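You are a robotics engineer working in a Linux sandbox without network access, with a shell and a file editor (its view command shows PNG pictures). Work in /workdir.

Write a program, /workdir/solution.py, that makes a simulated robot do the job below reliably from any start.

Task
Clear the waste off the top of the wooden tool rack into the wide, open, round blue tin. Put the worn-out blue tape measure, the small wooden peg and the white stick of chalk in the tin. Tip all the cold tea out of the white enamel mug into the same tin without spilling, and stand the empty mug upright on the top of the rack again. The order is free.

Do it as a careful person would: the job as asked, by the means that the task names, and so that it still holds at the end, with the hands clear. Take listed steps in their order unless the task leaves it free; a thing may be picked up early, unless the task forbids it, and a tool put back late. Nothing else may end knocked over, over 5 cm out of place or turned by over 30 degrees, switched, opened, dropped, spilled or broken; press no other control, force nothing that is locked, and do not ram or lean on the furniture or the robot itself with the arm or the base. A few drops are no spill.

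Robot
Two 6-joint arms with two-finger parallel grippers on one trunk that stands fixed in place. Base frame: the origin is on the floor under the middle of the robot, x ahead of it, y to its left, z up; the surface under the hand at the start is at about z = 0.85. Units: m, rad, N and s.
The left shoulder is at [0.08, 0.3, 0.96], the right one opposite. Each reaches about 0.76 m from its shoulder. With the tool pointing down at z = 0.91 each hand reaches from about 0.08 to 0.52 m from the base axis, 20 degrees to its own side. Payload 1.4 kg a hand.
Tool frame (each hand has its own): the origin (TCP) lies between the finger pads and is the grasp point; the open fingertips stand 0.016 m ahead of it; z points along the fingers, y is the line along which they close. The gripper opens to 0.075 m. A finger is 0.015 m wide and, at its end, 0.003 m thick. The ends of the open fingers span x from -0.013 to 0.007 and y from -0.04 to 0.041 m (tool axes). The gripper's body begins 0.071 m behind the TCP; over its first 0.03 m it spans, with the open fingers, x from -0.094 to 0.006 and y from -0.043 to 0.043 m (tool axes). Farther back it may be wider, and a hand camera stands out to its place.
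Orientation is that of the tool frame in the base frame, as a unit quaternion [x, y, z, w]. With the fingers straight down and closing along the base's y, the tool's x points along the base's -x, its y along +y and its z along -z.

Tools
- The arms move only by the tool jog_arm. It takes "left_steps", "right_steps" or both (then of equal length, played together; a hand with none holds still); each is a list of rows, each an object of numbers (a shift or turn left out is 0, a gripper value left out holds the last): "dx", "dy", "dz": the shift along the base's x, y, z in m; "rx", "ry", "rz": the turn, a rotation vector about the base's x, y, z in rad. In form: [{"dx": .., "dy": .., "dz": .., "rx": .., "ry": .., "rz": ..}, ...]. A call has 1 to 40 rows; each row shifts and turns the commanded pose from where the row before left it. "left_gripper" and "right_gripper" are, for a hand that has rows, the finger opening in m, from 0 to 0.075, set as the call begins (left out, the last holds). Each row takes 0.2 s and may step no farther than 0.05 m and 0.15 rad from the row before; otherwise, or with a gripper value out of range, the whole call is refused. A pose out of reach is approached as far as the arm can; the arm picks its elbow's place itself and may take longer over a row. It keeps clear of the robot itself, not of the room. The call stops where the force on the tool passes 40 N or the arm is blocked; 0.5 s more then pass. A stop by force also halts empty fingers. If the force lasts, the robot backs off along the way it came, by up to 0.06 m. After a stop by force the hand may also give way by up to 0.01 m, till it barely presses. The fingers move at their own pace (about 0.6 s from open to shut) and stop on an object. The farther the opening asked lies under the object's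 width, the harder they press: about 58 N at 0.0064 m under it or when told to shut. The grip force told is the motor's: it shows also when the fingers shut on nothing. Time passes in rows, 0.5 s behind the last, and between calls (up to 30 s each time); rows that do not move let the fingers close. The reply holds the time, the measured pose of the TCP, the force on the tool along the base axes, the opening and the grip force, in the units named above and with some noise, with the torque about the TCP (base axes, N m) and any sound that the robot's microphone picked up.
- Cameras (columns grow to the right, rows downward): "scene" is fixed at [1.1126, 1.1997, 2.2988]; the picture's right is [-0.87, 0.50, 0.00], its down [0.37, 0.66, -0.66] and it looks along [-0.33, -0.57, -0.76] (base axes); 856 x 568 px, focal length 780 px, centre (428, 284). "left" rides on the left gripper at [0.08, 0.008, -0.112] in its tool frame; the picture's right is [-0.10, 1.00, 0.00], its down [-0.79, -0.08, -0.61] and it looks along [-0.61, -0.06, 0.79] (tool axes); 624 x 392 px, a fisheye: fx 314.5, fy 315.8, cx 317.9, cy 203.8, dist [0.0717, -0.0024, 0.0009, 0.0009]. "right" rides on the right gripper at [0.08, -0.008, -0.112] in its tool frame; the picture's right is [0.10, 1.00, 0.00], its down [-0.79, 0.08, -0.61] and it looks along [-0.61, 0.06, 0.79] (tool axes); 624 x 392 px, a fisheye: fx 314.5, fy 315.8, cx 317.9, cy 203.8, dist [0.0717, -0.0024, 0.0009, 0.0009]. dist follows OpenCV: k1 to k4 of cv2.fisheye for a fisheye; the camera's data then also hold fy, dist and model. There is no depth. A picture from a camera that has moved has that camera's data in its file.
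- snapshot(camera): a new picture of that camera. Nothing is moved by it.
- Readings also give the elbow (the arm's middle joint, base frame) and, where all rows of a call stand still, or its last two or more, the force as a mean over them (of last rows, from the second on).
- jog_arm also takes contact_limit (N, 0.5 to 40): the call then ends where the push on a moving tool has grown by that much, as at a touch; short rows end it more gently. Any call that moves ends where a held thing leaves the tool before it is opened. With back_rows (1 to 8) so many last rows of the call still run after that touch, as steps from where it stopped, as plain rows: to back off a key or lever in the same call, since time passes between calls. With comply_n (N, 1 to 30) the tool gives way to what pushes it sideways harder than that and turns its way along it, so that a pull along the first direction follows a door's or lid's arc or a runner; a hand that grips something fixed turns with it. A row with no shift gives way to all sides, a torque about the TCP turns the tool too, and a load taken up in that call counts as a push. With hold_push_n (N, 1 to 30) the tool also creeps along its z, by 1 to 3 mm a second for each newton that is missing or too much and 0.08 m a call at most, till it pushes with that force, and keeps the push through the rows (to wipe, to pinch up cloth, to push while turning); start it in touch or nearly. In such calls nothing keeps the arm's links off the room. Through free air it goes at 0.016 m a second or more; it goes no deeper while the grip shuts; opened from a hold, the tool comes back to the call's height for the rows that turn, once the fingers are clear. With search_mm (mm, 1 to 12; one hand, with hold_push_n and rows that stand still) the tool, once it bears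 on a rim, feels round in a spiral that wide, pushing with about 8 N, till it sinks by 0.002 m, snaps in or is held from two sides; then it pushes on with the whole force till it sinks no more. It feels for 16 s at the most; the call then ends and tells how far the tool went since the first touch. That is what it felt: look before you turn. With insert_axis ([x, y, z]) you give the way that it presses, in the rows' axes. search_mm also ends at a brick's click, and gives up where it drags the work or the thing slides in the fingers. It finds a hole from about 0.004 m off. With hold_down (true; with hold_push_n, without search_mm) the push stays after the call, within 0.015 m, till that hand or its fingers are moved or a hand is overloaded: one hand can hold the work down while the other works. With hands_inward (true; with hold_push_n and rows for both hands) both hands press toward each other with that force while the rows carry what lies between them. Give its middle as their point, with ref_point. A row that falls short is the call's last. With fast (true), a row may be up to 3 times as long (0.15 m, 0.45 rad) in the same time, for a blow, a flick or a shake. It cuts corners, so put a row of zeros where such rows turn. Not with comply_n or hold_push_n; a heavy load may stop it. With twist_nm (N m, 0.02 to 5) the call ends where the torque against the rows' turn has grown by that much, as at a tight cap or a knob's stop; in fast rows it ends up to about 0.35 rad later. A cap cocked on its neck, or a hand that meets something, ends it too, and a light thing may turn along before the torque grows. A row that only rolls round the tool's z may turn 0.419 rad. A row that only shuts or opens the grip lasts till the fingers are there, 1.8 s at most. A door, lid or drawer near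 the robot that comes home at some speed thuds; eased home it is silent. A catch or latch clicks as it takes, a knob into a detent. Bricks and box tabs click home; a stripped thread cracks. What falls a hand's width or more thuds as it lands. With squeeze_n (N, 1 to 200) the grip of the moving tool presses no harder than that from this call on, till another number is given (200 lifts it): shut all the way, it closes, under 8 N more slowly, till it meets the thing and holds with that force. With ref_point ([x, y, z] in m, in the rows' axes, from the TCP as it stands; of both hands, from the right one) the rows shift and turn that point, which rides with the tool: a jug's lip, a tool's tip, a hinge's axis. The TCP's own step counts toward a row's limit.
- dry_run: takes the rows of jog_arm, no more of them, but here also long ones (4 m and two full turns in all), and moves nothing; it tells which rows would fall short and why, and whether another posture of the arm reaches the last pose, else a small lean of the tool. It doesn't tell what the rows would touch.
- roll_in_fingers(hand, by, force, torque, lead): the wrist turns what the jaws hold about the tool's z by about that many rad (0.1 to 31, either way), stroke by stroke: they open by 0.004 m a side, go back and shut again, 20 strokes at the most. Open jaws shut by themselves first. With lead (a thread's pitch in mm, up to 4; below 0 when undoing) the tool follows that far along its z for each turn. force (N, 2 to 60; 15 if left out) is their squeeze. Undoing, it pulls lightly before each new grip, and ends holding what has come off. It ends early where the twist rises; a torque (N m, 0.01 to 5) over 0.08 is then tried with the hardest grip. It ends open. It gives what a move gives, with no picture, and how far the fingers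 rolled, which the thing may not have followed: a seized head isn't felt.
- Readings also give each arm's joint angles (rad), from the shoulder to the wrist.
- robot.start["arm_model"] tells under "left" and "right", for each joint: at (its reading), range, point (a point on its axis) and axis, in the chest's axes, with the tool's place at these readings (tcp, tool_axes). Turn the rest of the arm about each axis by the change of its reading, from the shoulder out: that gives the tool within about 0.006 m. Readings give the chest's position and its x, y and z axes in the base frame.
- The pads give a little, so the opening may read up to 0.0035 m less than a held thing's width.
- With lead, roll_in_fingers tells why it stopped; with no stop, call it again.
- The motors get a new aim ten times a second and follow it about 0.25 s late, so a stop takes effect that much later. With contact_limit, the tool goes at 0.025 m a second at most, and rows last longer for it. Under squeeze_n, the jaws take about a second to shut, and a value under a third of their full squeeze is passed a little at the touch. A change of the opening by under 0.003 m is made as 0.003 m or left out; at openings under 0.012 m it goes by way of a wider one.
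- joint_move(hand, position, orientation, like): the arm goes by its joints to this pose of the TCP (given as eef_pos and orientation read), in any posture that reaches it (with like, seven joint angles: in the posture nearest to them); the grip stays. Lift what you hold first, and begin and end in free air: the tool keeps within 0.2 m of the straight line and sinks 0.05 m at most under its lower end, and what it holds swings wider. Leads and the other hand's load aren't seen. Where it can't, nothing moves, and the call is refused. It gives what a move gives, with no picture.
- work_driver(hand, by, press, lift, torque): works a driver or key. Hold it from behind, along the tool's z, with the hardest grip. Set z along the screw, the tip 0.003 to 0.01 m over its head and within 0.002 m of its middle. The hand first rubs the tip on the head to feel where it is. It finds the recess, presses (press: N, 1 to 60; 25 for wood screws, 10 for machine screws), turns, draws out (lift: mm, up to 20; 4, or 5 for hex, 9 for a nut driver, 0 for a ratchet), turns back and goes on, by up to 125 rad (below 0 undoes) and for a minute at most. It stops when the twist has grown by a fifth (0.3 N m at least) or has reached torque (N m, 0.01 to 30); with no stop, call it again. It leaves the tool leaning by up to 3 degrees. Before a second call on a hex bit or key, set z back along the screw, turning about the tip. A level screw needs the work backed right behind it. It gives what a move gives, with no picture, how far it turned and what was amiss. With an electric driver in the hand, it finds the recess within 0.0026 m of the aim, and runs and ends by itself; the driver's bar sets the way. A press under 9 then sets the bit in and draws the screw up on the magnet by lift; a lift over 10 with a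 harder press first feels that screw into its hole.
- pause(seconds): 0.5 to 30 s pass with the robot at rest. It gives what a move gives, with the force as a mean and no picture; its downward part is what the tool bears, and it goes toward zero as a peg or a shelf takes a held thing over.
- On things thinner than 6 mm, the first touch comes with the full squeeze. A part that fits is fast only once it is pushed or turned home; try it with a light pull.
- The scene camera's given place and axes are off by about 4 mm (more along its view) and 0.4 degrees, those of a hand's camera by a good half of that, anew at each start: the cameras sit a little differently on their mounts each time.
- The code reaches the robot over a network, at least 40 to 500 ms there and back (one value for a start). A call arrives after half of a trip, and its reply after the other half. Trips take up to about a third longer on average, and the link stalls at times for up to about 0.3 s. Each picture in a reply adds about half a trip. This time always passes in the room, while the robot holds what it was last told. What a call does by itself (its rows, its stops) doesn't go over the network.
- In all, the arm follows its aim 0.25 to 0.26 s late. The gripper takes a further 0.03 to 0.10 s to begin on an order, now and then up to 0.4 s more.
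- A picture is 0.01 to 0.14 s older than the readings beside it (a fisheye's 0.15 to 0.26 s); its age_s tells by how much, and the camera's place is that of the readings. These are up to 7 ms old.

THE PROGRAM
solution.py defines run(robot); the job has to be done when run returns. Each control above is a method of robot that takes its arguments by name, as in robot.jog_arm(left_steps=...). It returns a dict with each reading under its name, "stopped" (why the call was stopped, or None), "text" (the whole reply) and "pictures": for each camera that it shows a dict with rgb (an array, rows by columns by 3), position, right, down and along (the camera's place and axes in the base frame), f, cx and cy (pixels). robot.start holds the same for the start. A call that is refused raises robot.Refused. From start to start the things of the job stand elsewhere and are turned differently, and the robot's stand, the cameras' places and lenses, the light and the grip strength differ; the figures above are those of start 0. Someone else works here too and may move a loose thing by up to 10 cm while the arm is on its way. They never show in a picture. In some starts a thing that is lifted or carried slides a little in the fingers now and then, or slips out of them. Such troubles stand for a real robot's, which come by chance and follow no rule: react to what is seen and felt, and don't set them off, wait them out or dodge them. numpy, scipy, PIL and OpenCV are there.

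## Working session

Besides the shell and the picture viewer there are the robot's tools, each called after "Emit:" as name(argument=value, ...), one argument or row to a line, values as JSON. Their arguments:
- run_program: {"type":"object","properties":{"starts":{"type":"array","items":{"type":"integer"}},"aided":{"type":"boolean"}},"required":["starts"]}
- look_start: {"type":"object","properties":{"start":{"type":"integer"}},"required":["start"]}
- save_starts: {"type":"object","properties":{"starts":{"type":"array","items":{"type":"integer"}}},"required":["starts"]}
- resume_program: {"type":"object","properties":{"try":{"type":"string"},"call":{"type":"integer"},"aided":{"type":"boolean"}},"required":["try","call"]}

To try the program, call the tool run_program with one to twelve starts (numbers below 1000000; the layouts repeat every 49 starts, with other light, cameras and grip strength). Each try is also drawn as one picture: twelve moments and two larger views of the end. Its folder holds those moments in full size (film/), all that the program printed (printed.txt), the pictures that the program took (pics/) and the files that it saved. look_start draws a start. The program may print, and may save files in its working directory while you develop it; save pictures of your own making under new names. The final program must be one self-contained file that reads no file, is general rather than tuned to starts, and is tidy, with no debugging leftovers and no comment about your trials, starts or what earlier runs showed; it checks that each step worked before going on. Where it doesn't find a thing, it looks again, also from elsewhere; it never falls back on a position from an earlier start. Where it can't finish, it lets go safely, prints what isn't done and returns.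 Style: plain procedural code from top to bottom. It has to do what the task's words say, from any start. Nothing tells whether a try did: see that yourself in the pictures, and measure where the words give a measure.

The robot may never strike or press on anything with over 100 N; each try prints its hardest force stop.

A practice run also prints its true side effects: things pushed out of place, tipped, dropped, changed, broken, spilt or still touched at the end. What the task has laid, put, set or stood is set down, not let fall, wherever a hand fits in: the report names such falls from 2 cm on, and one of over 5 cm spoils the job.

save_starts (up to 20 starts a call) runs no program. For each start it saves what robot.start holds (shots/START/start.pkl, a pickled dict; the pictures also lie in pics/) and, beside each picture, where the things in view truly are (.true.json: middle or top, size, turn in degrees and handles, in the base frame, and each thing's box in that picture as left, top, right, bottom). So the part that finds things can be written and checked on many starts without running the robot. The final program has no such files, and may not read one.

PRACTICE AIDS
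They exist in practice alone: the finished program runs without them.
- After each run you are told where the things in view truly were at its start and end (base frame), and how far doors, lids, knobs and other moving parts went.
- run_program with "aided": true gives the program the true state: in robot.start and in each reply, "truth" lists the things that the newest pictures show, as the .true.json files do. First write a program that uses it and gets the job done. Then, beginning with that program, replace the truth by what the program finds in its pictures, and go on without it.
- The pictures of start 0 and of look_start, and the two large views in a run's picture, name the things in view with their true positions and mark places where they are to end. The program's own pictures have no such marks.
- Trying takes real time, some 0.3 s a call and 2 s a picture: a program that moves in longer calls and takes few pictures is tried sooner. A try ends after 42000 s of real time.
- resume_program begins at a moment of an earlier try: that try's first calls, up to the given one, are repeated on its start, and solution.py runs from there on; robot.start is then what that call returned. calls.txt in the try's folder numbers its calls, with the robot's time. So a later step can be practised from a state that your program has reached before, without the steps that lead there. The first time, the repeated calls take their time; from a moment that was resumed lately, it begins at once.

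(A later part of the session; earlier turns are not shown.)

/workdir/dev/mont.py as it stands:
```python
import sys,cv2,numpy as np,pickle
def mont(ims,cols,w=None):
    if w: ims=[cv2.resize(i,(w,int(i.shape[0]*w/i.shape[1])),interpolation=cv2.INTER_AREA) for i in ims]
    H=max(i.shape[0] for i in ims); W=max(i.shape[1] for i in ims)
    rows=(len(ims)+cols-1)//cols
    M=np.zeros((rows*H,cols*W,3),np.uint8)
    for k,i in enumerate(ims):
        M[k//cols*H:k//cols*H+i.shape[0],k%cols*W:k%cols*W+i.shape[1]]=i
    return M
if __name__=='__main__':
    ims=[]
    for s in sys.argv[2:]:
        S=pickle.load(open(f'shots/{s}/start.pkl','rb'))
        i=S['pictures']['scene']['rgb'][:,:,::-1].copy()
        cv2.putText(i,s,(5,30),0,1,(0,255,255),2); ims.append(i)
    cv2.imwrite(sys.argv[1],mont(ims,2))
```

View /workdir/dev/m1.png

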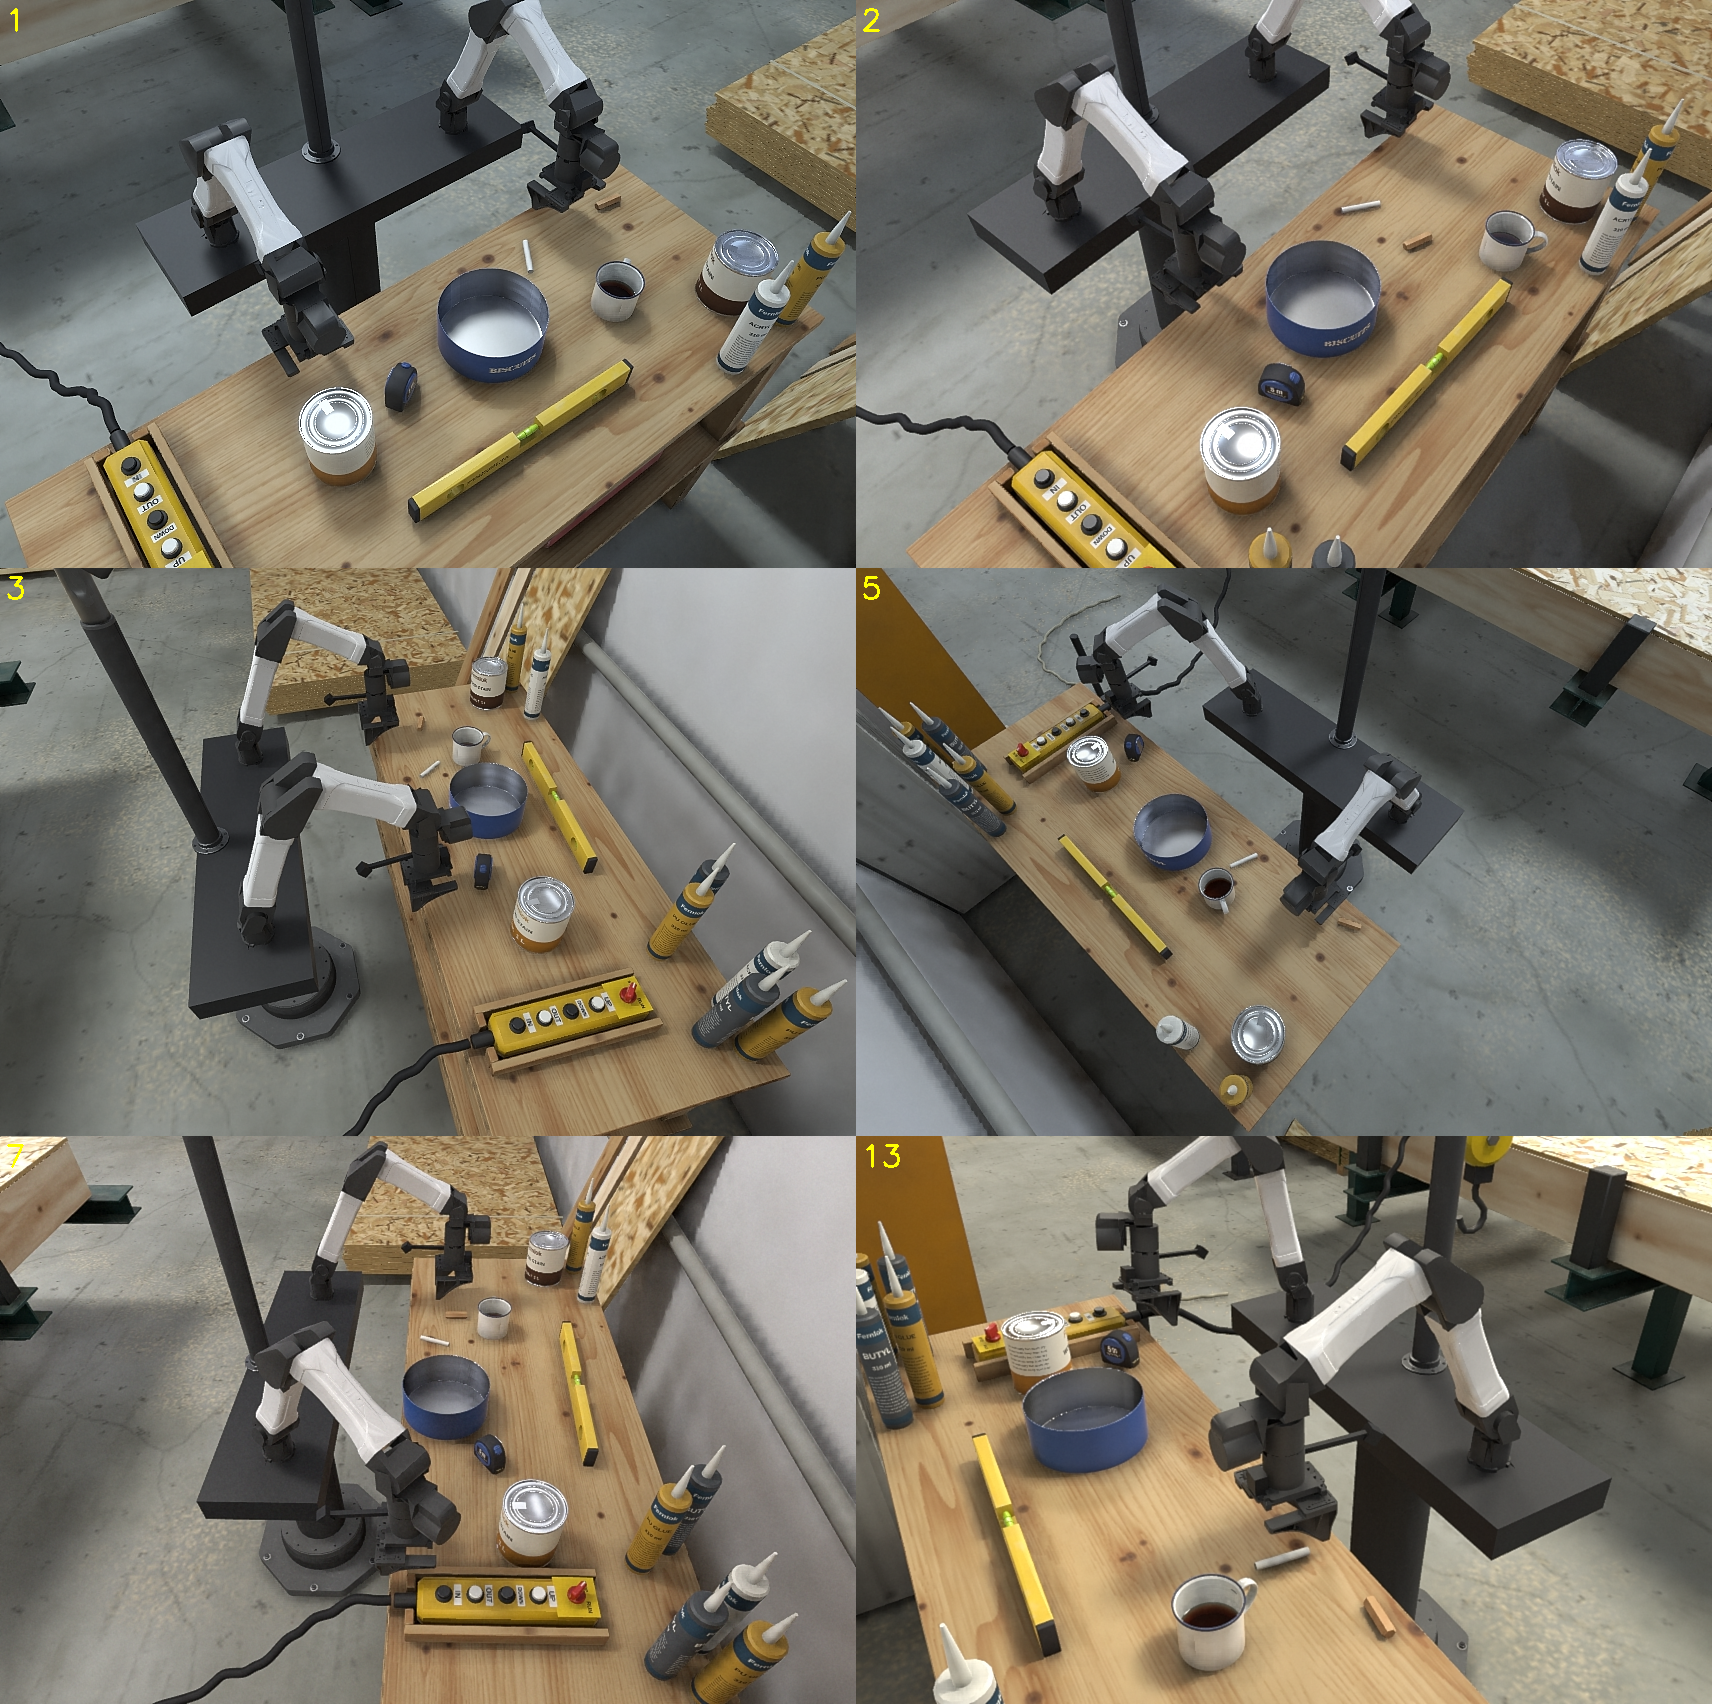

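View /workdir/dev/m2.png

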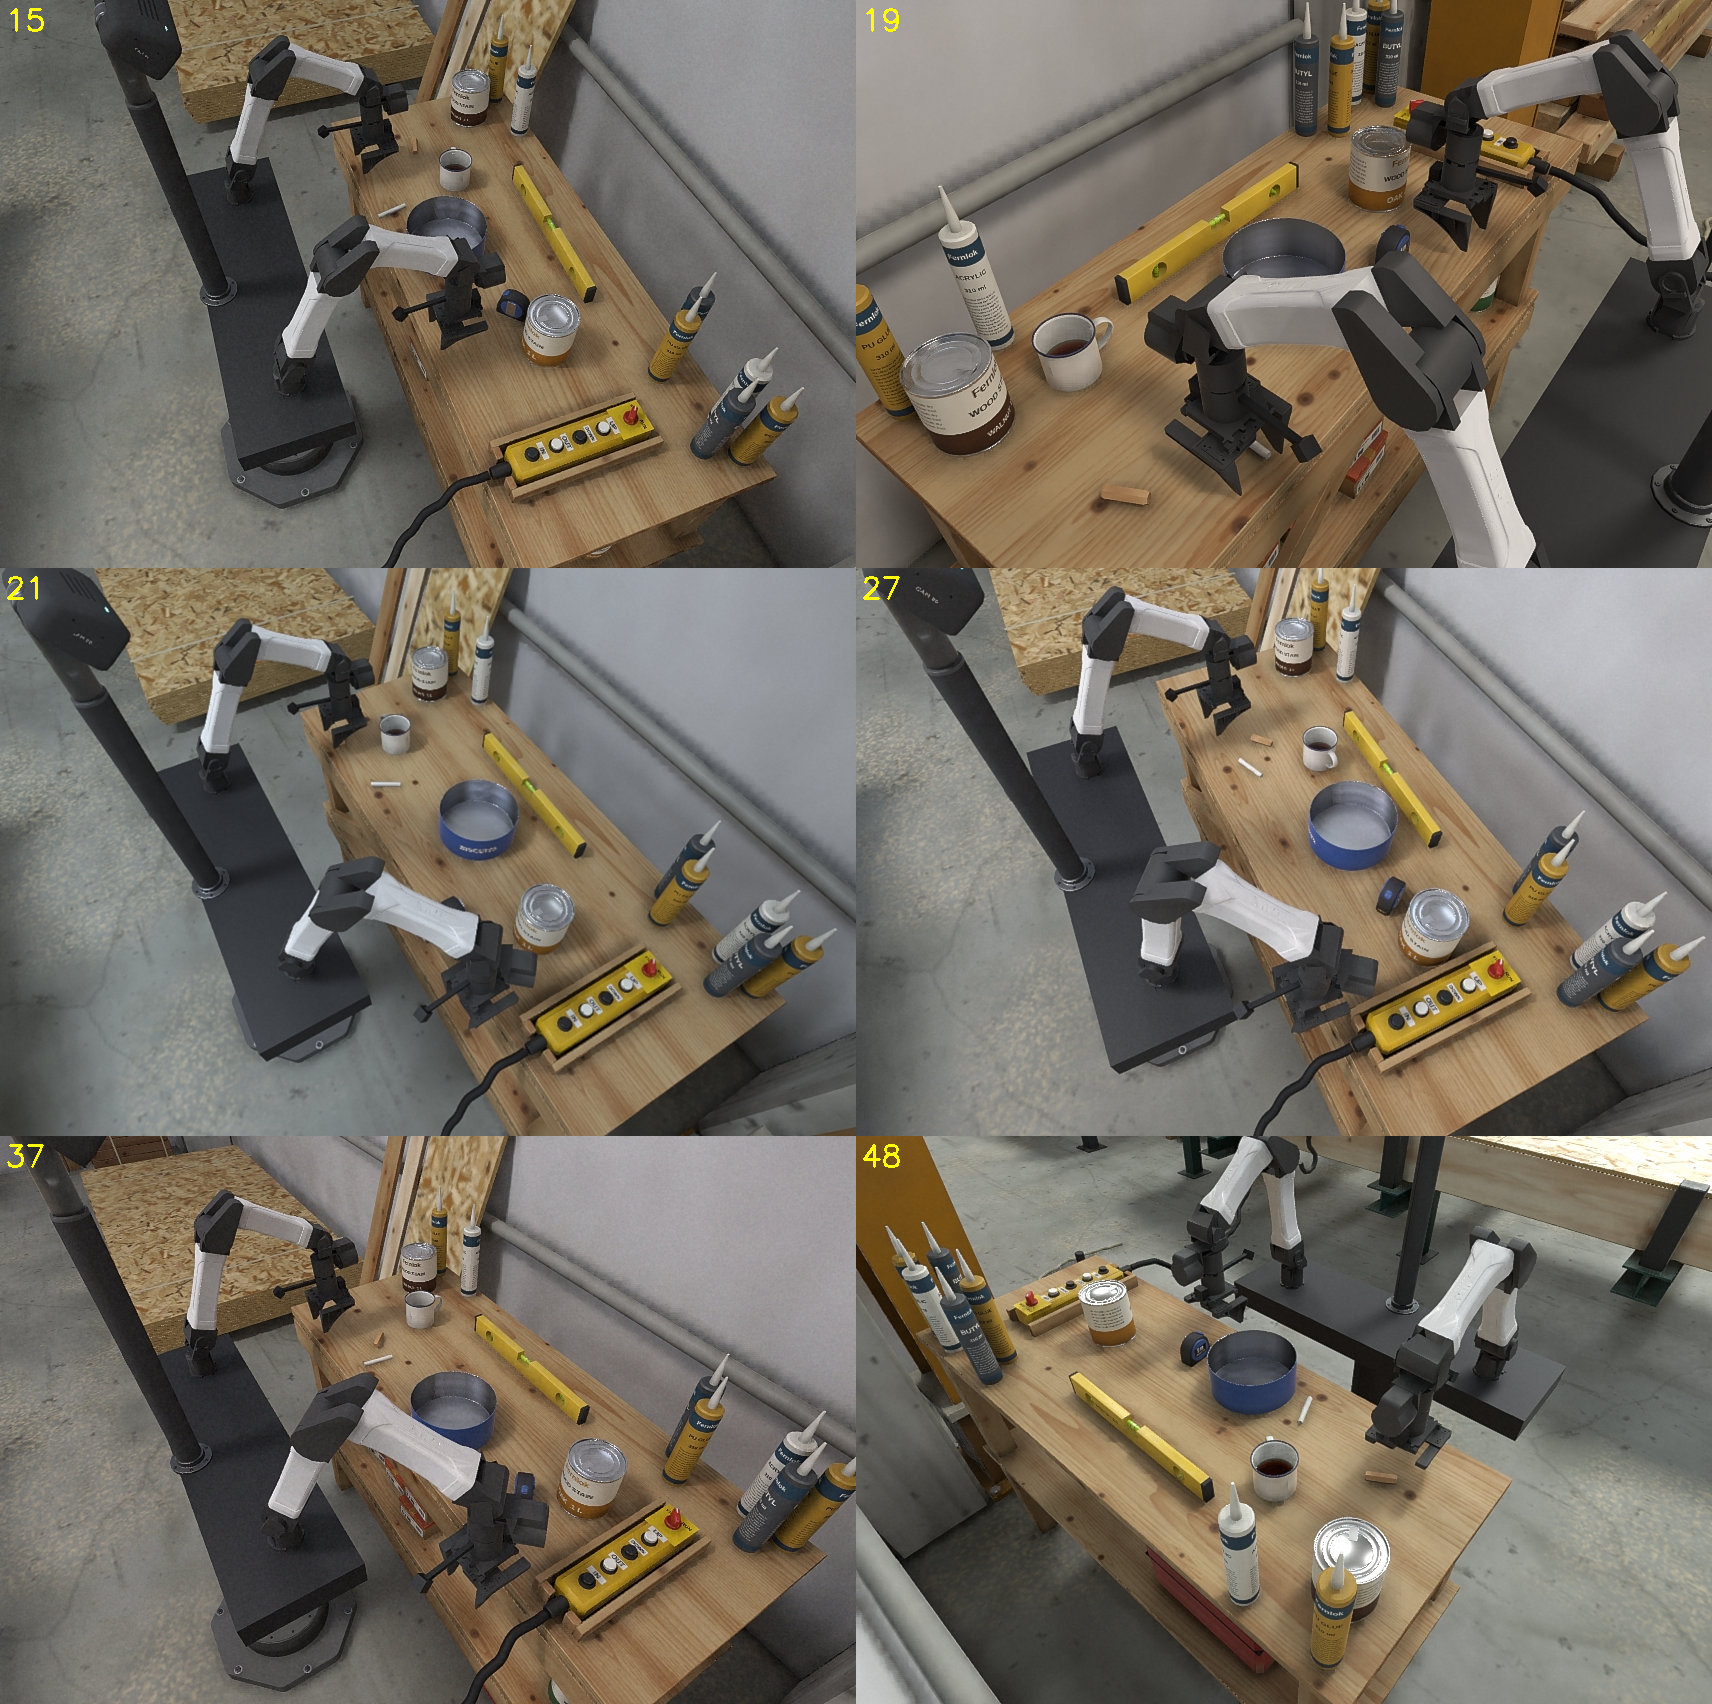

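```bash
cd /workdir; python3 - <<'E'
import json,pickle,numpy as np
np.set_printoptions(precision=3,suppress=True,linewidth=200)
for s in range(0,49,2):
    S=pickle.load(open(f'shots/{s}/start.pkl','rb'))
    T={}
    for c in ['scene','left','right']:
        for t in json.load(open(f'shots/{s}/pics/000_{c}.true.json'))['things']:
            T[(t['name'],tuple(t.get('centre',t.get('top'))))]=t
    top=[k[1] for k in T if k[0]=='tool rack top']
    if not top: continue
    top=np.array(top[0])
    o=f"{s} L{S['left_eef_pos']} R{S['right_eef_pos']} "
    for (n,c),t in sorted(T.items()):
        if n in('wood stain tin','spirit level','crane pendant','sealant cartridge','glue cartridge','wood screw box'):
            d=np.array(c)-top
            o+=f"|{n[:9]} {d[0]:.2f} {d[1]:.2f} "
    print(o, S['chest position'])
E
```

```text
0 L[0.3981, 0.3005, 0.8855] R[0.3977, -0.297, 0.8844] |crane pen -0.10 -0.49 |wood stai -0.03 -0.25 |wood stai 0.12 0.57  [0.0001, 0.0, 0.9598]
2 L[0.3976, 0.2998, 0.8854] R[0.3972, -0.297, 0.8845] |wood scre -0.17 0.05 |wood stai 0.02 -0.29 |wood stai 0.12 0.57  [-0.0001, -0.0002, 0.96]
4 L[0.3964, 0.2994, 0.8853] R[0.3281, -0.5357, 0.8871] |crane pen -0.10 -0.49 |wood stai -0.03 -0.25 |wood stai 0.12 0.57  [-0.0001, 0.0001, 0.9601]
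6 L[0.3981, 0.2996, 0.8854] R[0.3969, -0.3027, 0.8843] |crane pen -0.10 -0.49 |sealant c 0.23 0.45 |spirit le 0.13 0.05 |wood stai -0.08 -0.29 |wood stai 0.12 0.57  [0.0, 0.0001, 0.96]
10 L[0.3931, 0.3011, 0.8914] R[0.3204, -0.5372, 0.8871] |crane pen -0.10 -0.49 |wood stai -0.03 -0.36 |wood stai 0.12 0.57  [0.0, 0.0, 0.9601]
12 L[0.3977, 0.3005, 0.8852] R[0.3936, -0.303, 0.8849] |crane pen -0.10 -0.49 |spirit le 0.13 0.05 |wood stai -0.03 -0.20 |wood stai 0.12 0.57  [-0.0001, -0.0001, 0.9601]
14 L[0.3988, 0.2993, 0.8855] R[0.3471, -0.5135, 0.8862] |crane pen -0.10 -0.49 |wood stai -0.03 -0.23 |wood stai 0.12 0.57  [0.0002, 0.0001, 0.9599]
16 L[0.3972, 0.2994, 0.8852] R[0.3983, -0.2996, 0.8843] |crane pen -0.10 -0.49 |wood scre -0.17 0.05 |wood stai -0.08 -0.29 |wood stai 0.12 0.57  [-0.0001, 0.0, 0.96]
18 L[0.3994, 0.3008, 0.8852] R[0.3972, -0.2994, 0.8844] |crane pen -0.10 -0.49 |spirit le 0.13 0.05 |wood stai -0.03 -0.23 |wood stai 0.12 0.57  [-0.0001, -0.0001, 0.9599]
20 L[0.3996, 0.2979, 0.8862] R[0.3983, -0.3027, 0.8842] |crane pen -0.10 -0.49 |wood stai -0.03 -0.25 |wood stai 0.12 0.57  [0.0001, -0.0001, 0.9599]
22 L[0.3972, 0.2977, 0.885] R[0.3963, -0.3025, 0.8843] |crane pen -0.10 -0.49 |spirit le 0.13 0.05 |wood stai -0.00 -0.29 |wood stai 0.12 0.57  [-0.0, 0.0002, 0.9599]
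24 L[0.3972, 0.2995, 0.8852] R[0.344, -0.5174, 0.8862] |crane pen -0.10 -0.49 |wood stai -0.09 -0.29 |wood stai 0.12 0.57  [-0.0002, -0.0, 0.96]
26 L[0.3976, 0.3008, 0.8854] R[0.3142, -0.5491, 0.8865] |crane pen -0.10 -0.49 |wood stai -0.03 -0.32 |wood stai 0.12 0.57  [-0.0, -0.0003, 0.9599]
28 L[0.3969, 0.3006, 0.885] R[0.3965, -0.3003, 0.884] |crane pen -0.10 -0.49 |spirit le 0.13 0.05 |wood stai -0.03 -0.22 |wood stai 0.12 0.57  [-0.0, 0.0, 0.96]
32 L[0.3988, 0.2982, 0.8855] R[0.2783, -0.574, 0.8859] |crane pen -0.10 -0.49 |wood stai -0.03 -0.33 |wood stai 0.12 0.57  [0.0001, -0.0001, 0.9602]
34 L[0.3967, 0.3008, 0.8863] R[0.3969, -0.3005, 0.8857] |crane pen -0.10 -0.49 |spirit le 0.13 0.05 |wood stai -0.03 -0.21 |wood stai 0.12 0.57  [-0.0, 0.0, 0.9599]
36 L[0.3985, 0.3004, 0.8858] R[0.3191, -0.5411, 0.8881] |crane pen -0.10 -0.49 |wood scre -0.15 0.35 |wood stai -0.03 -0.34 |wood stai 0.12 0.57  [0.0, -0.0, 0.9601]
38 L[0.3979, 0.2997, 0.8854] R[0.3236, -0.5406, 0.8869] |crane pen -0.10 -0.49 |wood stai -0.03 -0.26 |wood stai 0.12 0.57  [-0.0001, 0.0001, 0.9599]
40 L[0.3969, 0.3006, 0.8857] R[0.3279, -0.5353, 0.8873] |crane pen -0.10 -0.49 |wood stai -0.03 -0.24 |wood stai 0.12 0.57  [-0.0001, 0.0, 0.96]
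42 L[0.3973, 0.3028, 0.8853] R[0.3053, -0.2977, 0.8842] |crane pen -0.10 -0.49 |wood scre -0.17 0.05 |wood stai -0.07 -0.29 |wood stai 0.12 0.57  [-0.0, -0.0, 0.9602]
44 L[0.3979, 0.3003, 0.8854] R[0.3189, -0.5444, 0.8863] |crane pen -0.10 -0.49 |wood stai 0.00 -0.29 |wood stai 0.12 0.57  [-0.0001, 0.0, 0.9601]
46 L[0.3991, 0.3033, 0.8856] R[0.3977, -0.3031, 0.8843] |crane pen -0.10 -0.49 |wood scre -0.17 0.05 |wood stai -0.07 -0.29 |wood stai 0.12 0.57  [0.0001, 0.0001, 0.96]
48 L[0.3977, 0.3002, 0.8858] R[0.3073, -0.3003, 0.8845] |crane pen -0.10 -0.49 |glue cart 0.22 0.61 |sealant c 0.23 0.45 |spirit le 0.13 0.05 |wood scre -0.17 0.05 |wood stai -0.06 -0.29 |wood stai 0.12 0.57  [-0.0, -0.0001, 0.9599]
```

```bash
cd /workdir; python3 - <<'E'
import pickle,cv2,numpy as np,json,sys
sys.path.insert(0,'dev')
from mont import mont
ims=[]
for s,name in [(13,'enamel mug'),(19,'enamel mug'),(57,'enamel mug'),(52,'enamel mug'),(2,'tape measure'),(52,'tape measure'),(13,'beech peg'),(19,'beech peg')]:
    S=pickle.load(open(f'shots/{s}/start.pkl','rb'))
    t=[t for t in json.load(open(f'shots/{s}/pics/000_scene.true.json'))['things'] if t['name']==name][0]
    b=t['box']; cx,cy=(b[0]+b[2])/2,(b[1]+b[3])/2
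    i=S['pictures']['scene']['rgb'][:,:,::-1]
    M=np.array([[3.5,0,200-3.5*cx],[0,3.5,200-3.5*cy]])
    ims.append(cv2.warpAffine(i,M,(400,400),flags=cv2.INTER_CUBIC))
for s,c in [(13,(1280-856,1450-1136)),(19,(1230-856,420)),(7,(430,1500-1136)),(2,(1200-856,260))]:
    S=pickle.load(open(f'shots/{s}/start.pkl','rb'))
    i=S['pictures']['scene']['rgb'][:,:,::-1]
    i=(255*(i/255.)**0.55).astype(np.uint8)
    k=2.
    M=np.array([[k,0,200-k*c[0]],[0,k,200-k*c[1]]])
    ims.append(cv2.warpAffine(i,M,(400,400),flags=cv2.INTER_CUBIC))
cv2.imwrite('dev/m1.png',mont(ims,4))
E
```

```text
(no output)
```

View /workdir/dev/m1.png

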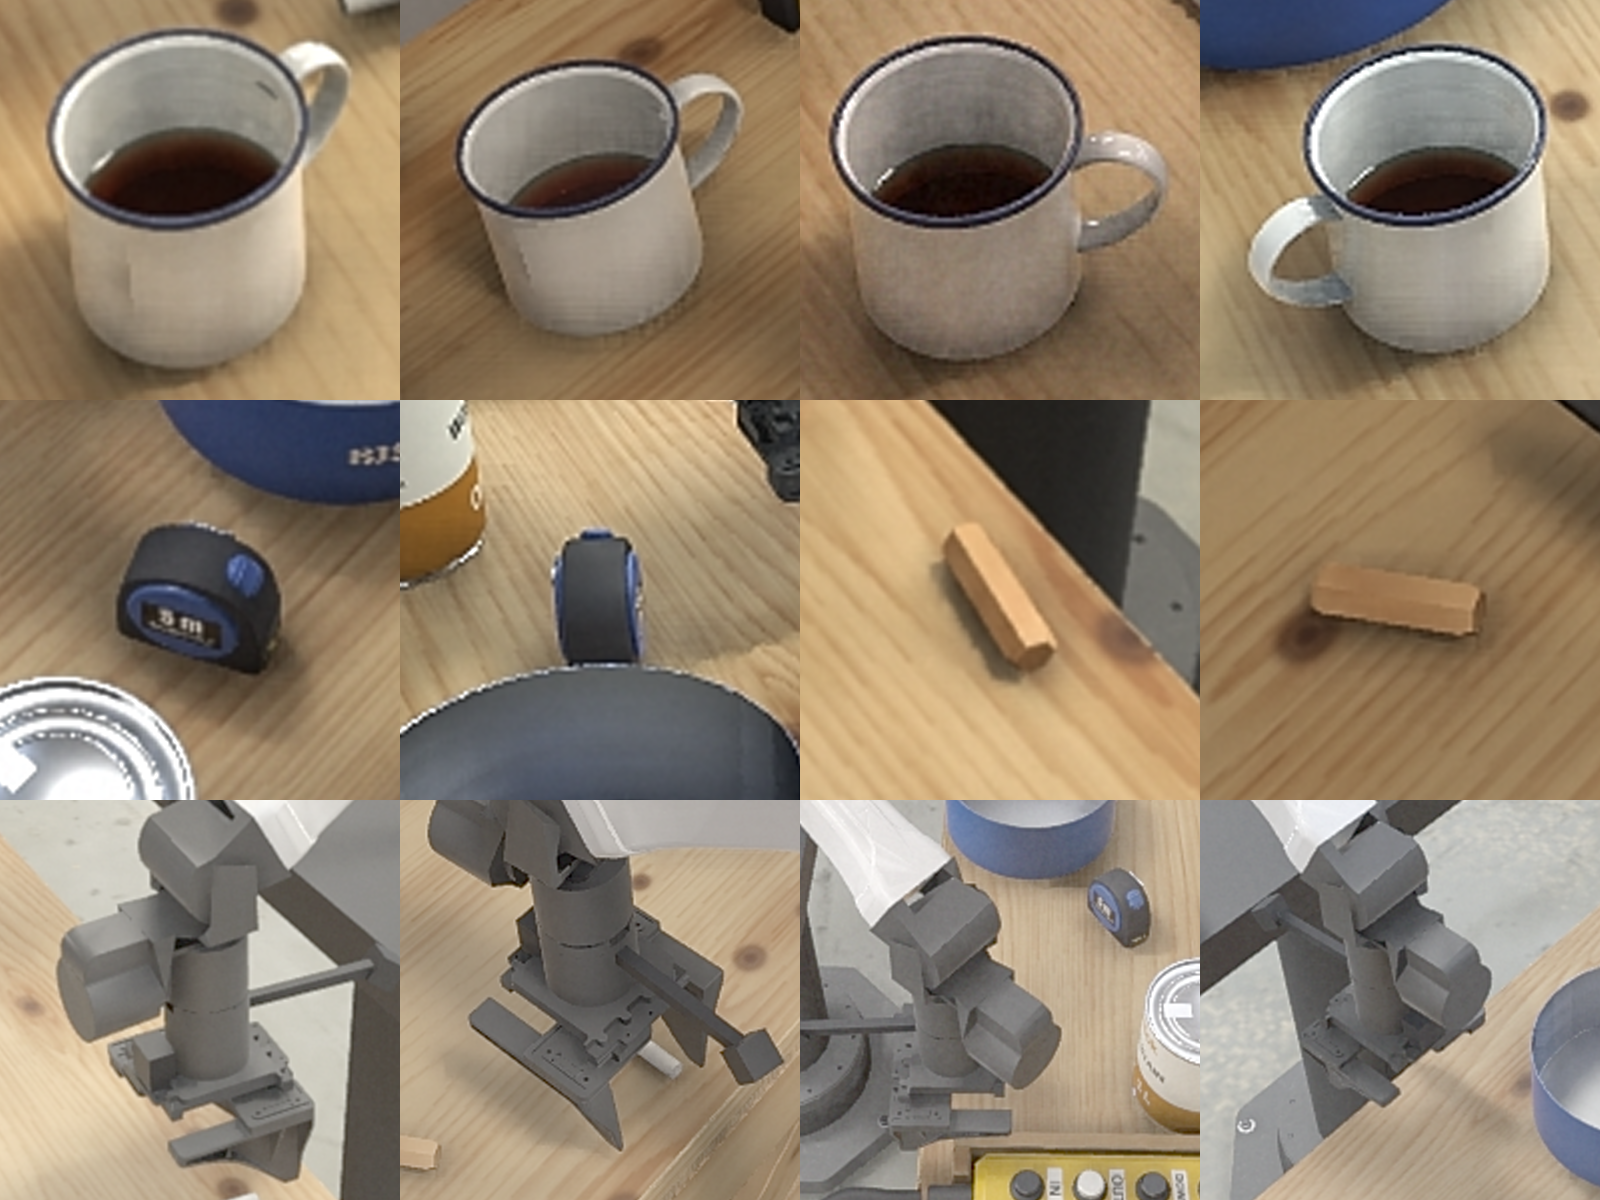

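```bash
cd /workdir; cat > dev/kin.py <<'E'
import numpy as np
from scipy.spatial.transform import Rotation as Rot

def fk_model(M, q, chest=np.array([0,0,.96])):
    R=np.eye(3); t=np.zeros(3); pts=[]
    for i in range(7):
        a=np.array(M['axis'][i]); p=np.array(M['point'][i])
        pts.append(R@p+t+chest)
        if not a.any(): continue
        Ri=Rot.from_rotvec(a/np.linalg.norm(a)*(q[i]-M['at'][i])).as_matrix()
        t=R@(p-Ri@p)+t; R=R@Ri
    return R@np.array(M['tcp'])+t+chest, R@np.array(M['tool_axes']).T, pts
if __name__=='__main__':
    import pickle
    np.set_printoptions(precision=4,suppress=True,linewidth=200)
    for s in (0,4,42):
      S=pickle.load(open(f'shots/{s}/start.pkl','rb'))
      for h in ('left','right'):
        M=S['arm_model'][h]
        p,R,pts=fk_model(M,[0,0,0,np.pi/2,0,np.pi/2,0])
        print(h,p,R.ravel()); print(np.array(pts).ravel())
E
python3 dev/kin.py
cat > solution.py <<'E'
import numpy as np, pickle, time
from scipy.spatial.transform import Rotation as Rot
np.set_printoptions(precision=4,suppress=True,linewidth=200)
def rows(d,r,n):
    return [dict(dx=d[0]/n,dy=d[1]/n,dz=d[2]/n,rx=r[0]/n,ry=r[1]/n,rz=r[2]/n) for _ in range(n)]
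def run(robot):
    log=[robot.start]
    print([a for a in dir(robot) if not a.startswith('_')])
    def show(tag,r):
        log.append(r)
        print(tag,r['time_s'],r['stopped'],list(r['pictures']))
        for h in('left','right'):
            print('  ',h,r[h+'_eef_pos'],Rot.from_quat(r[h+'_orientation']).as_matrix()[:,2],r[h+'_force'],r[h+'_width'])
    show('start',robot.start)
    r=robot.jog_arm(left_steps=rows([0,0,.15],[0,0,0],6),right_steps=rows([0,0,.15],[0,0,0],6)); show('up',r); print(r['text']); print(list(r))
    r=robot.jog_arm(left_steps=rows([0,0,0],[0,0,0],1)); show('still',r)
    r=robot.jog_arm(left_steps=rows([0,0,0],[0,0,0],3)); show('still',r)
    r=robot.jog_arm(left_steps=rows([0,0,0.003],[0,0,0],1)); show('up3',r)
    r=robot.jog_arm(left_steps=rows([0,0,0.003],[0,0,0],1)); show('up3',r)
    r=robot.jog_arm(left_steps=rows([0,0,0.003],[0,0,0],1)); show('up3',r)
    r=robot.jog_arm(left_steps=rows([0,0.003,0.0],[0,0,0],1)); show('y3',r)
    r=robot.jog_arm(left_steps=rows([0,0.003,0.0],[0,0,0],1)); show('y3',r)
    r=robot.jog_arm(left_steps=rows([0,0.003,0.0],[0,0,0],1)); show('y3',r)
    r=robot.pause(seconds=2); show('pause',r)
    r=robot.jog_arm(left_steps=rows([0,0,.1],[0,0,0],6),right_steps=rows([0,0,.1],[0,0,0],6)); show('up',r)
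    r=robot.snapshot(camera='scene'); print(r['text'],list(r),list(r['pictures'])); log.append(r)
    r=robot.snapshot(camera='left'); print(r['text'],list(r),list(r['pictures'])); log.append(r)
    r=robot.dry_run(left_steps=rows([.3,0,0],[0,0,0],6)); print(r)
    r=robot.jog_arm(left_steps=rows([.15,0,0],[0,-.5,0],8),right_steps=rows([.15,0,0],[0,-.5,0],8)); show('fw',r)
    r=robot.jog_arm(left_steps=rows([0,0,0],[0,0,0],1),left_gripper=0.0); show('shut',r); print(r['text'])
    r=robot.jog_arm(left_steps=rows([0,0,0],[0,0,0],3),left_gripper=0.03); show('30',r)
    pickle.dump(log,open('log.pkl','wb'))
E
```

```text
left [0.5653 0.3    1.24  ] [ 0.0001  0.      1.      0.      1.     -0.     -1.     -0.      0.0001]
[0.06   0.3    0.9191 0.08   0.3    0.96   0.08   0.3    0.96   0.08   0.2999 1.224  0.325  0.3    1.284  0.3989 0.3    1.3234 0.4343 0.3    1.2839]
right [ 0.5652 -0.3     1.24  ] [ 0.0001 -0.      1.     -0.0001  1.     -0.     -1.     -0.0001  0.0001]
[ 0.06   -0.3     0.9191  0.08   -0.2999  0.96    0.08   -0.2999  0.96    0.08   -0.3     1.224   0.3249 -0.3     1.284   0.3989 -0.2999  1.3235  0.4342 -0.3     1.2841]
left [0.5654 0.2999 1.24  ] [ 0.0001 -0.      1.     -0.      1.0001 -0.     -1.      0.      0.0001]
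[0.06   0.3    0.9191 0.08   0.3    0.96   0.08   0.3    0.96   0.08   0.3    1.224  0.325  0.3    1.284  0.399  0.2999 1.3235 0.4343 0.3    1.284 ]
right [ 0.5653 -0.3     1.2402] [ 0.0002  0.0001  1.      0.      1.     -0.0001 -1.      0.      0.0002]
[ 0.06   -0.3     0.9191  0.0799 -0.3     0.96    0.0799 -0.3     0.96    0.0799 -0.3     1.224   0.325  -0.3     1.2841  0.399  -0.3     1.3236  0.4343 -0.3001  1.2841]
left [0.5653 0.3001 1.2399] [-0.0001 -0.0001  1.     -0.      1.     -0.     -1.     -0.     -0.0001]
[0.06   0.3    0.9191 0.08   0.3    0.96   0.08   0.3    0.96   0.08   0.3    1.224  0.325  0.3    1.284  0.3991 0.3001 1.3235 0.4343 0.3001 1.284 ]
right [ 0.5653 -0.2999  1.24  ] [ 0.     -0.0001  1.     -0.      1.      0.     -1.     -0.      0.    ]
[ 0.06   -0.3     0.9191  0.08   -0.3     0.96    0.08   -0.3     0.96    0.08   -0.2999  1.224   0.325  -0.3     1.284   0.399  -0.2999  1.3235  0.4343 -0.3     1.284 ]
```

Emit:
run_program(
  starts=[0],
  aided=true,
)

```text
start 0: the program ran to its end; ended at 17 s after 17 calls; force stops 0; side effects: none; picture: runs/004_start0/film.png
truly, at the start (base frame, m): tape measure middle [0.49, -0.189, 0.883], turned -81.0 degrees; biscuit tin middle [0.625, 0.077, 0.892], turned -91.0 degrees; chalk stick middle [0.5, 0.211, 0.856], turned 177.0 degrees; beech peg middle [0.608, 0.386, 0.859], turned 4.0 degrees; enamel mug middle [0.735, 0.277, 0.89], turned -76.0 degrees; tool rack top top [0.65, -0.1, 0.85], turned -90.0 degrees; wood stain tin middle [0.62, -0.346, 0.912], turned -90.0 degrees; crane pendant in button middle [0.464, -0.59, 0.909], slid to -0.0 (shut 0.0, open 0.004); crane pendant out button middle [0.516, -0.59, 0.909], slid to -0.0 (shut 0.0, open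 0.004); crane pendant middle [0.55, -0.59, 0.875], turned -90.0 degrees; crane pendant down button middle [0.568, -0.59, 0.909], slid to -0.0 (shut 0.0, open 0.004); crane pendant up button middle [0.62, -0.59, 0.909], slid to -0.0 (shut 0.0, open 0.004); wood stain tin middle [0.77, 0.47, 0.912], turned -60.0 degrees; crane pendant stop switch middle [0.682, -0.59, 0.915], turned to 0.0 degrees (shut 0.0, open 90.0)
truly, at the end (base frame, m): tape measure middle [0.49, -0.189, 0.883], turned -81.0 degrees; biscuit tin middle [0.625, 0.077, 0.892], turned -91.0 degrees; chalk stick middle [0.5, 0.211, 0.856], turned 177.0 degrees; beech peg middle [0.608, 0.386, 0.859], turned 4.0 degrees; enamel mug middle [0.735, 0.277, 0.89], turned -76.0 degrees; tool rack top top [0.65, -0.1, 0.85], turned -90.0 degrees; wood stain tin middle [0.62, -0.346, 0.912], turned -90.0 degrees; wood stain tin middle [0.77, 0.47, 0.912], turned -60.0 degrees; crane pendant out button middle [0.516, -0.59, 0.909], slid to -0.0 (shut 0.0, open 0.004); crane pendant down button middle [0.568, -0.59, 0.909], slid to -0.0 (shut 0.0, open 0.004); crane pendant up button middle [0.62, -0.59, 0.909], slid to -0.0 (shut 0.0, open 0.004); crane pendant middle [0.55, -0.59, 0.875], turned -90.0 degrees; crane pendant stop switch middle [0.682, -0.59, 0.915], turned to 0.0 degrees (shut 0.0, open 90.0); sealant cartridge middle [0.88, 0.35, 0.992], turned -125.0 degrees; glue cartridge middle [0.82, -0.5, 0.992], turned 141.0 degrees; spirit level middle [0.78, -0.05, 0.876], turned 88.0 degrees
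truly, parts that move: crane pendant in button slides from 0 (shut) to 4 (open) mm: -0 at the start, -0 to -0 on the way, -0 at the end; crane pendant out button slides from 0 (shut) to 4 (open) mm: -0 at the start, -0 to -0 on the way, -0 at the end; crane pendant down button slides from 0 (shut) to 4 (open) mm: -0 at the start, -0 to -0 on the way, -0 at the end; crane pendant up button slides from 0 (shut) to 4 (open) mm: -0 at the start, -0 to -0 on the way, -0 at the end; crane pendant stop switch turns from 0 (shut) to 90 (open) degrees: 0 at the start, 0 to 0 on the way, 0 at the end
name': 'crane pendant out button', 'centre': [0.516, -0.59, 0.909], 'handles': [[0.516, -0.59, 0.914]], 'moves': 'slides', 'axis': [0.0, 0.0, -1.0], 'now': -0.0, 'shut_open': [0.0, 0.004]}, {'name': 'crane pendant down button', 'centre': [0.568, -0.59, 0.909], 'handles': [[0.568, -0.59, 0.914]], 'moves': 'slides', 'axis': [0.0, 0.0, -1.0], 'now': -0.0, 'shut_open': [0.0, 0.004]}, {'name': 'crane pendant', 'centre': [0.55, -0.59, 0.875], 'size': [0.072, 0.34, 0.05], 'yaw': -90.0, 'tilt': 0, 'foot_top_z': [0.85, 0.9]}, {'name': 'crane pendant up button', 'centre': [0.62, -0.59, 0.909], 'handles': [[0.62, -0.59, 0.914]], 'moves': 'slides', 'axis': [0.0, 0.0, -1.0], 'now': -0.0, 'shut_open': [0.0, 0.004]}, {'name': 'crane pendant stop switch', 'centre': [0.682, -0.59, 0.915], 'handles': [[0.682, -0.59, 0.922]], 'moves': 'turns', 'axis': [0.0, 0.0, -1.0], 'pivot': [0.682, -0.59, 0.9], 'now': 0.0, 'shut_open': [0.0, 90.0]}, {'name': 'wood stain tin', 'centre': [0.77, 0.47, 0.912], 'size': [0.11, 0.11, 0.125], 'yaw': -60.0, 'tilt': 0, 'foot_top_z': [0.85, 0.975]}], 'pictures': {}}
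fw 14.4 None []
   left [0.5433, 0.3098, 1.0158] [ 0.4931 -0.0049 -0.87  ] [-11.4, -0.5, -6.1] 0.075
   right [0.5435, -0.2957, 1.0143] [ 0.4842  0.0088 -0.8749] [-8.5, 0.7, -3.3] 0.075
shut 15.8 None []
   left [0.5438, 0.3085, 1.0166] [ 0.4948 -0.0054 -0.869 ] [-1.4, -0.3, -0.8] 0.0
   right [0.5436, -0.2957, 1.0144] [ 0.4842  0.0088 -0.8749] [-5.8, 0.4, -2.9] 0.075
time_s: 15.8
left_eef_pos: [0.5438, 0.3085, 1.0166]
left_orientation: [0.003, 0.967, -0.002, 0.256]
left_force: [-1.4, -0.3, -0.8]
left_mean force: [-1.6, 0.23, -0.28]
left_moment: [0.02, 0.05, 0.0]
left_width: 0.0
left_gripper_force: 44.6
left_joint angles: [-0.021, 0.552, 0.0, 1.009, 1.061, 1.555, -0.023]
left_elbow: [0.218, 0.3029, 1.1851]
right_eef_pos: [0.5436, -0.2957, 1.0144]
right_orientation: [-0.006, 0.968, 0.003, 0.25]
right_force: [-5.8, 0.4, -2.9]
right_mean force: [-5.33, 0.08, -2.15]
right_moment: [0.02, 0.01, -0.03]
right_width: 0.075
right_gripper_force: 0.0
right_joint angles: [0.007, 0.564, 0.0, 0.997, 1.075, 1.567, -0.002]
right_elbow: [0.2211, -0.299, 1.1831]
left joints allow a turn about the tool's z of: [2.094, -2.094]
chest position: [0.0001, 0.0, 0.9598]
chest axes: [[1.0, 0.0, 0.0], [0.0, 1.0, 0.0], [0.0, 0.0, 1.0]]
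30 17.2 None []
   left [0.5439, 0.3087, 1.0166] [ 0.4948 -0.0054 -0.869 ] [-1.9, -0.6, 0.1] 0.03
   right [0.5436, -0.2957, 1.0144] [ 0.4859  0.0083 -0.874 ] [-6.7, 0.9, -2.3] 0.075
```

```bash
cd /workdir; ls -R runs | head -50; cat runs/004_start0/calls.txt | cut -c1-200; grep -v "truth" runs/004_start0/printed.txt | cut -c1-400 | head -90
```

```text
runs:
004_start0

runs/004_start0:
calls.txt
film
film.png
log.pkl
pics
printed.txt
solution.py

runs/004_start0/film:
00_0s.png
01_0s.png
02_5s.png
03_5s.png
04_11s.png
05_11s.png
06_12s.png
07_12s.png
08_17s.png
09_17s.png
10_17s.png
11_17s.png

runs/004_start0/pics:
000_left.json
000_left.png
000_right.json
000_right.png
000_scene.json
000_scene.png
014_scene.json
014_scene.png
015_left.json
015_left.png
1 1.8 s jog_arm
2 2.6 s jog_arm
3 3.8 s jog_arm
4 4.6 s jog_arm
5 5.4 s jog_arm
6 6.2 s jog_arm
7 7.0 s jog_arm
8 7.8 s jog_arm
9 8.6 s jog_arm
10 11.2 s pause
11 11.9 s jog_arm
12 12.0 s snapshot
13 12.1 s snapshot
14 12.3 s dry_run
15 14.4 s jog_arm
16 15.8 s jog_arm
17 17.2 s jog_arm
['Refused', 'start']
start 0.0 None ['scene', 'right', 'left']
   left [0.3981, 0.3005, 0.8855] [ 0.006 -0.008 -1.   ] [0.2, 0.1, -0.7] 0.075
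   right [0.3977, -0.297, 0.8844] [ 0.002  0.006 -1.   ] [-0.8, 0.5, -0.1] 0.075
up 1.8 None []
   left [0.3937, 0.3009, 1.0101] [ 0.004 -0.008 -1.   ] [-3.2, -0.5, -3.4] 0.075
   right [0.3965, -0.2967, 1.0105] [ 0.008   0.008  -0.9999] [3.8, -0.7, 1.9] 0.075
time_s: 1.8
left_eef_pos: [0.3937, 0.3009, 1.0101]
left_orientation: [0.0, 1.0, -0.004, 0.002]
left_force: [-3.2, -0.5, -3.4]
left_moment: [0.01, -0.01, 0.02]
left_width: 0.075
left_gripper_force: 0.0
left_joint angles: [-0.005, 0.429, 0.0, 1.182, 1.529, 1.564, -0.005]
left_elbow: [0.19, 0.301, 1.1999]
left hand out of reach, approached as far as the arm can: row 6 (row 6: joint 4 at its end (1 is at the shoulder); short by 0.024 m and 0.0 rad)
right_eef_pos: [0.3965, -0.2967, 1.0105]
right_orientation: [-0.005, 1.0, 0.004, 0.004]
right_force: [3.8, -0.7, 1.9]
right_moment: [0.01, 0.04, -0.03]
right_width: 0.075
right_gripper_force: 0.1
right_joint angles: [0.007, 0.436, 0.0, 1.168, 1.529, 1.564, -0.003]
right_elbow: [0.1919, -0.2989, 1.199]
right hand out of reach, approached as far as the arm can: row 6 (row 6: joint 4 at its end (1 is at the shoulder); short by 0.024 m and 0.0 rad)
left joints allow a turn about the tool's z of: [2.094, -2.094]
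right joints allow a turn about the tool's z of: [2.094, -2.094]
chest position: [0.0001, 0.0, 0.9598]
chest axes: [[1.0, 0.0, 0.0], [0.0, 1.0, 0.0], [0.0, 0.0, 1.0]]
still 2.6 None []
   left [0.3938, 0.3009, 1.0101] [ 0.004 -0.008 -1.   ] [-2.8, 0.1, -2.0] 0.075
   right [0.3964, -0.2965, 1.0104] [ 0.006  0.008 -1.   ] [-0.4, 0.2, -0.9] 0.075
still 3.8 None []
   left [0.3938, 0.3009, 1.0101] [ 0.004 -0.008 -1.   ] [-2.1, -0.5, -1.4] 0.075
   right [0.3964, -0.2965, 1.0104] [ 0.006  0.008 -1.   ] [-0.4, 0.0, -0.1] 0.075
up3 4.6 None []
   left [0.3941, 0.3005, 1.0103] [ 0.006 -0.008 -1.   ] [0.6, 0.7, -1.1] 0.075
   right [0.3964, -0.2965, 1.0104] [ 0.006  0.008 -1.   ] [-1.5, 0.2, 0.0] 0.075
up3 5.4 None []
   left [0.3941, 0.3005, 1.0103] [ 0.006 -0.008 -1.   ] [0.4, 0.0, -1.5] 0.075
   right [0.3964, -0.2965, 1.0104] [ 0.006  0.008 -1.   ] [-0.2, 0.8, 0.0] 0.075
up3 6.2 None []
   left [0.3945, 0.301, 1.0121] [ 0.01   -0.008  -0.9999] [-2.0, -0.7, -1.8] 0.075
   right [0.3964, -0.2965, 1.0104] [ 0.006  0.008 -1.   ] [-1.0, -0.1, -0.3] 0.075
y3 7.0 None []
   left [0.3945, 0.3025, 1.0123] [ 0.01   -0.008  -0.9999] [0.3, -0.4, -0.2] 0.075
   right [0.3964, -0.2965, 1.0104] [ 0.006  0.008 -1.   ] [-0.3, 0.1, -1.3] 0.075
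y3 7.8 None []
   left [0.3945, 0.3056, 1.0123] [ 0.008  -0.008  -0.9999] [-1.7, -0.6, -2.5] 0.075
   right [0.3964, -0.2965, 1.0104] [ 0.006  0.008 -1.   ] [-0.2, 0.3, 0.1] 0.075
y3 8.6 None []
   left [0.3944, 0.3083, 1.0122] [ 0.01   -0.004  -0.9999] [0.0, -1.2, -0.7] 0.075
   right [0.3964, -0.2965, 1.0104] [ 0.006  0.008 -1.   ] [-0.1, 0.5, 0.3] 0.075
pause 11.2 None []
   left [0.3944, 0.3083, 1.0122] [ 0.01   -0.004  -0.9999] [0.1, -0.5, -0.5] 0.075
   right [0.3964, -0.2965, 1.0104] [ 0.006  0.008 -1.   ] [-1.2, 0.8, -0.1] 0.075
up 11.9 None []
   left [0.3944, 0.3083, 1.0123] [ 0.01   -0.004  -0.9999] [0.7, 0.4, -0.9] 0.075
   right [0.396, -0.2965, 1.0105] [ 0.006  0.008 -1.   ] [-2.9, -0.6, -1.8] 0.075
fw 14.4 None []
   left [0.5433, 0.3098, 1.0158] [ 0.4931 -0.0049 -0.87  ] [-11.4, -0.5, -6.1] 0.075
   right [0.5435, -0.2957, 1.0143] [ 0.4842  0.0088 -0.8749] [-8.5, 0.7, -3.3] 0.075
shut 15.8 None []
   left [0.5438, 0.3085, 1.0166] [ 0.4948 -0.0054 -0.869 ] [-1.4, -0.3, -0.8] 0.0
   right [0.5436, -0.2957, 1.0144] [ 0.4842  0.0088 -0.8749] [-5.8, 0.4, -2.9] 0.075
time_s: 15.8
left_eef_pos: [0.5438, 0.3085, 1.0166]
left_orientation: [0.003, 0.967, -0.002, 0.256]
left_force: [-1.4, -0.3, -0.8]
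left_mean force: [-1.6, 0.23, -0.28]
left_moment: [0.02, 0.05, 0.0]
left_width: 0.0
left_gripper_force: 44.6
left_joint angles: [-0.021, 0.552, 0.0, 1.009, 1.061, 1.555, -0.023]
left_elbow: [0.218, 0.3029, 1.1851]
right_eef_pos: [0.5436, -0.2957, 1.0144]
right_orientation: [-0.006, 0.968, 0.003, 0.25]
right_force: [-5.8, 0.4, -2.9]
right_mean force: [-5.33, 0.08, -2.15]
right_moment: [0.02, 0.01, -0.03]
right_width: 0.075
right_gripper_force: 0.0
right_joint angles: [0.007, 0.564, 0.0, 0.997, 1.075, 1.567, -0.002]
right_elbow: [0.2211, -0.299, 1.1831]
left joints allow a turn about the tool's z of: [2.094, -2.094]
chest position: [0.0001, 0.0, 0.9598]
chest axes: [[1.0, 0.0, 0.0], [0.0, 1.0, 0.0], [0.0, 0.0, 1.0]]
30 17.2 None []
   left [0.5439, 0.3087, 1.0166] [ 0.4948 -0.0054 -0.869 ] [-1.9, -0.6, 0.1] 0.03
```

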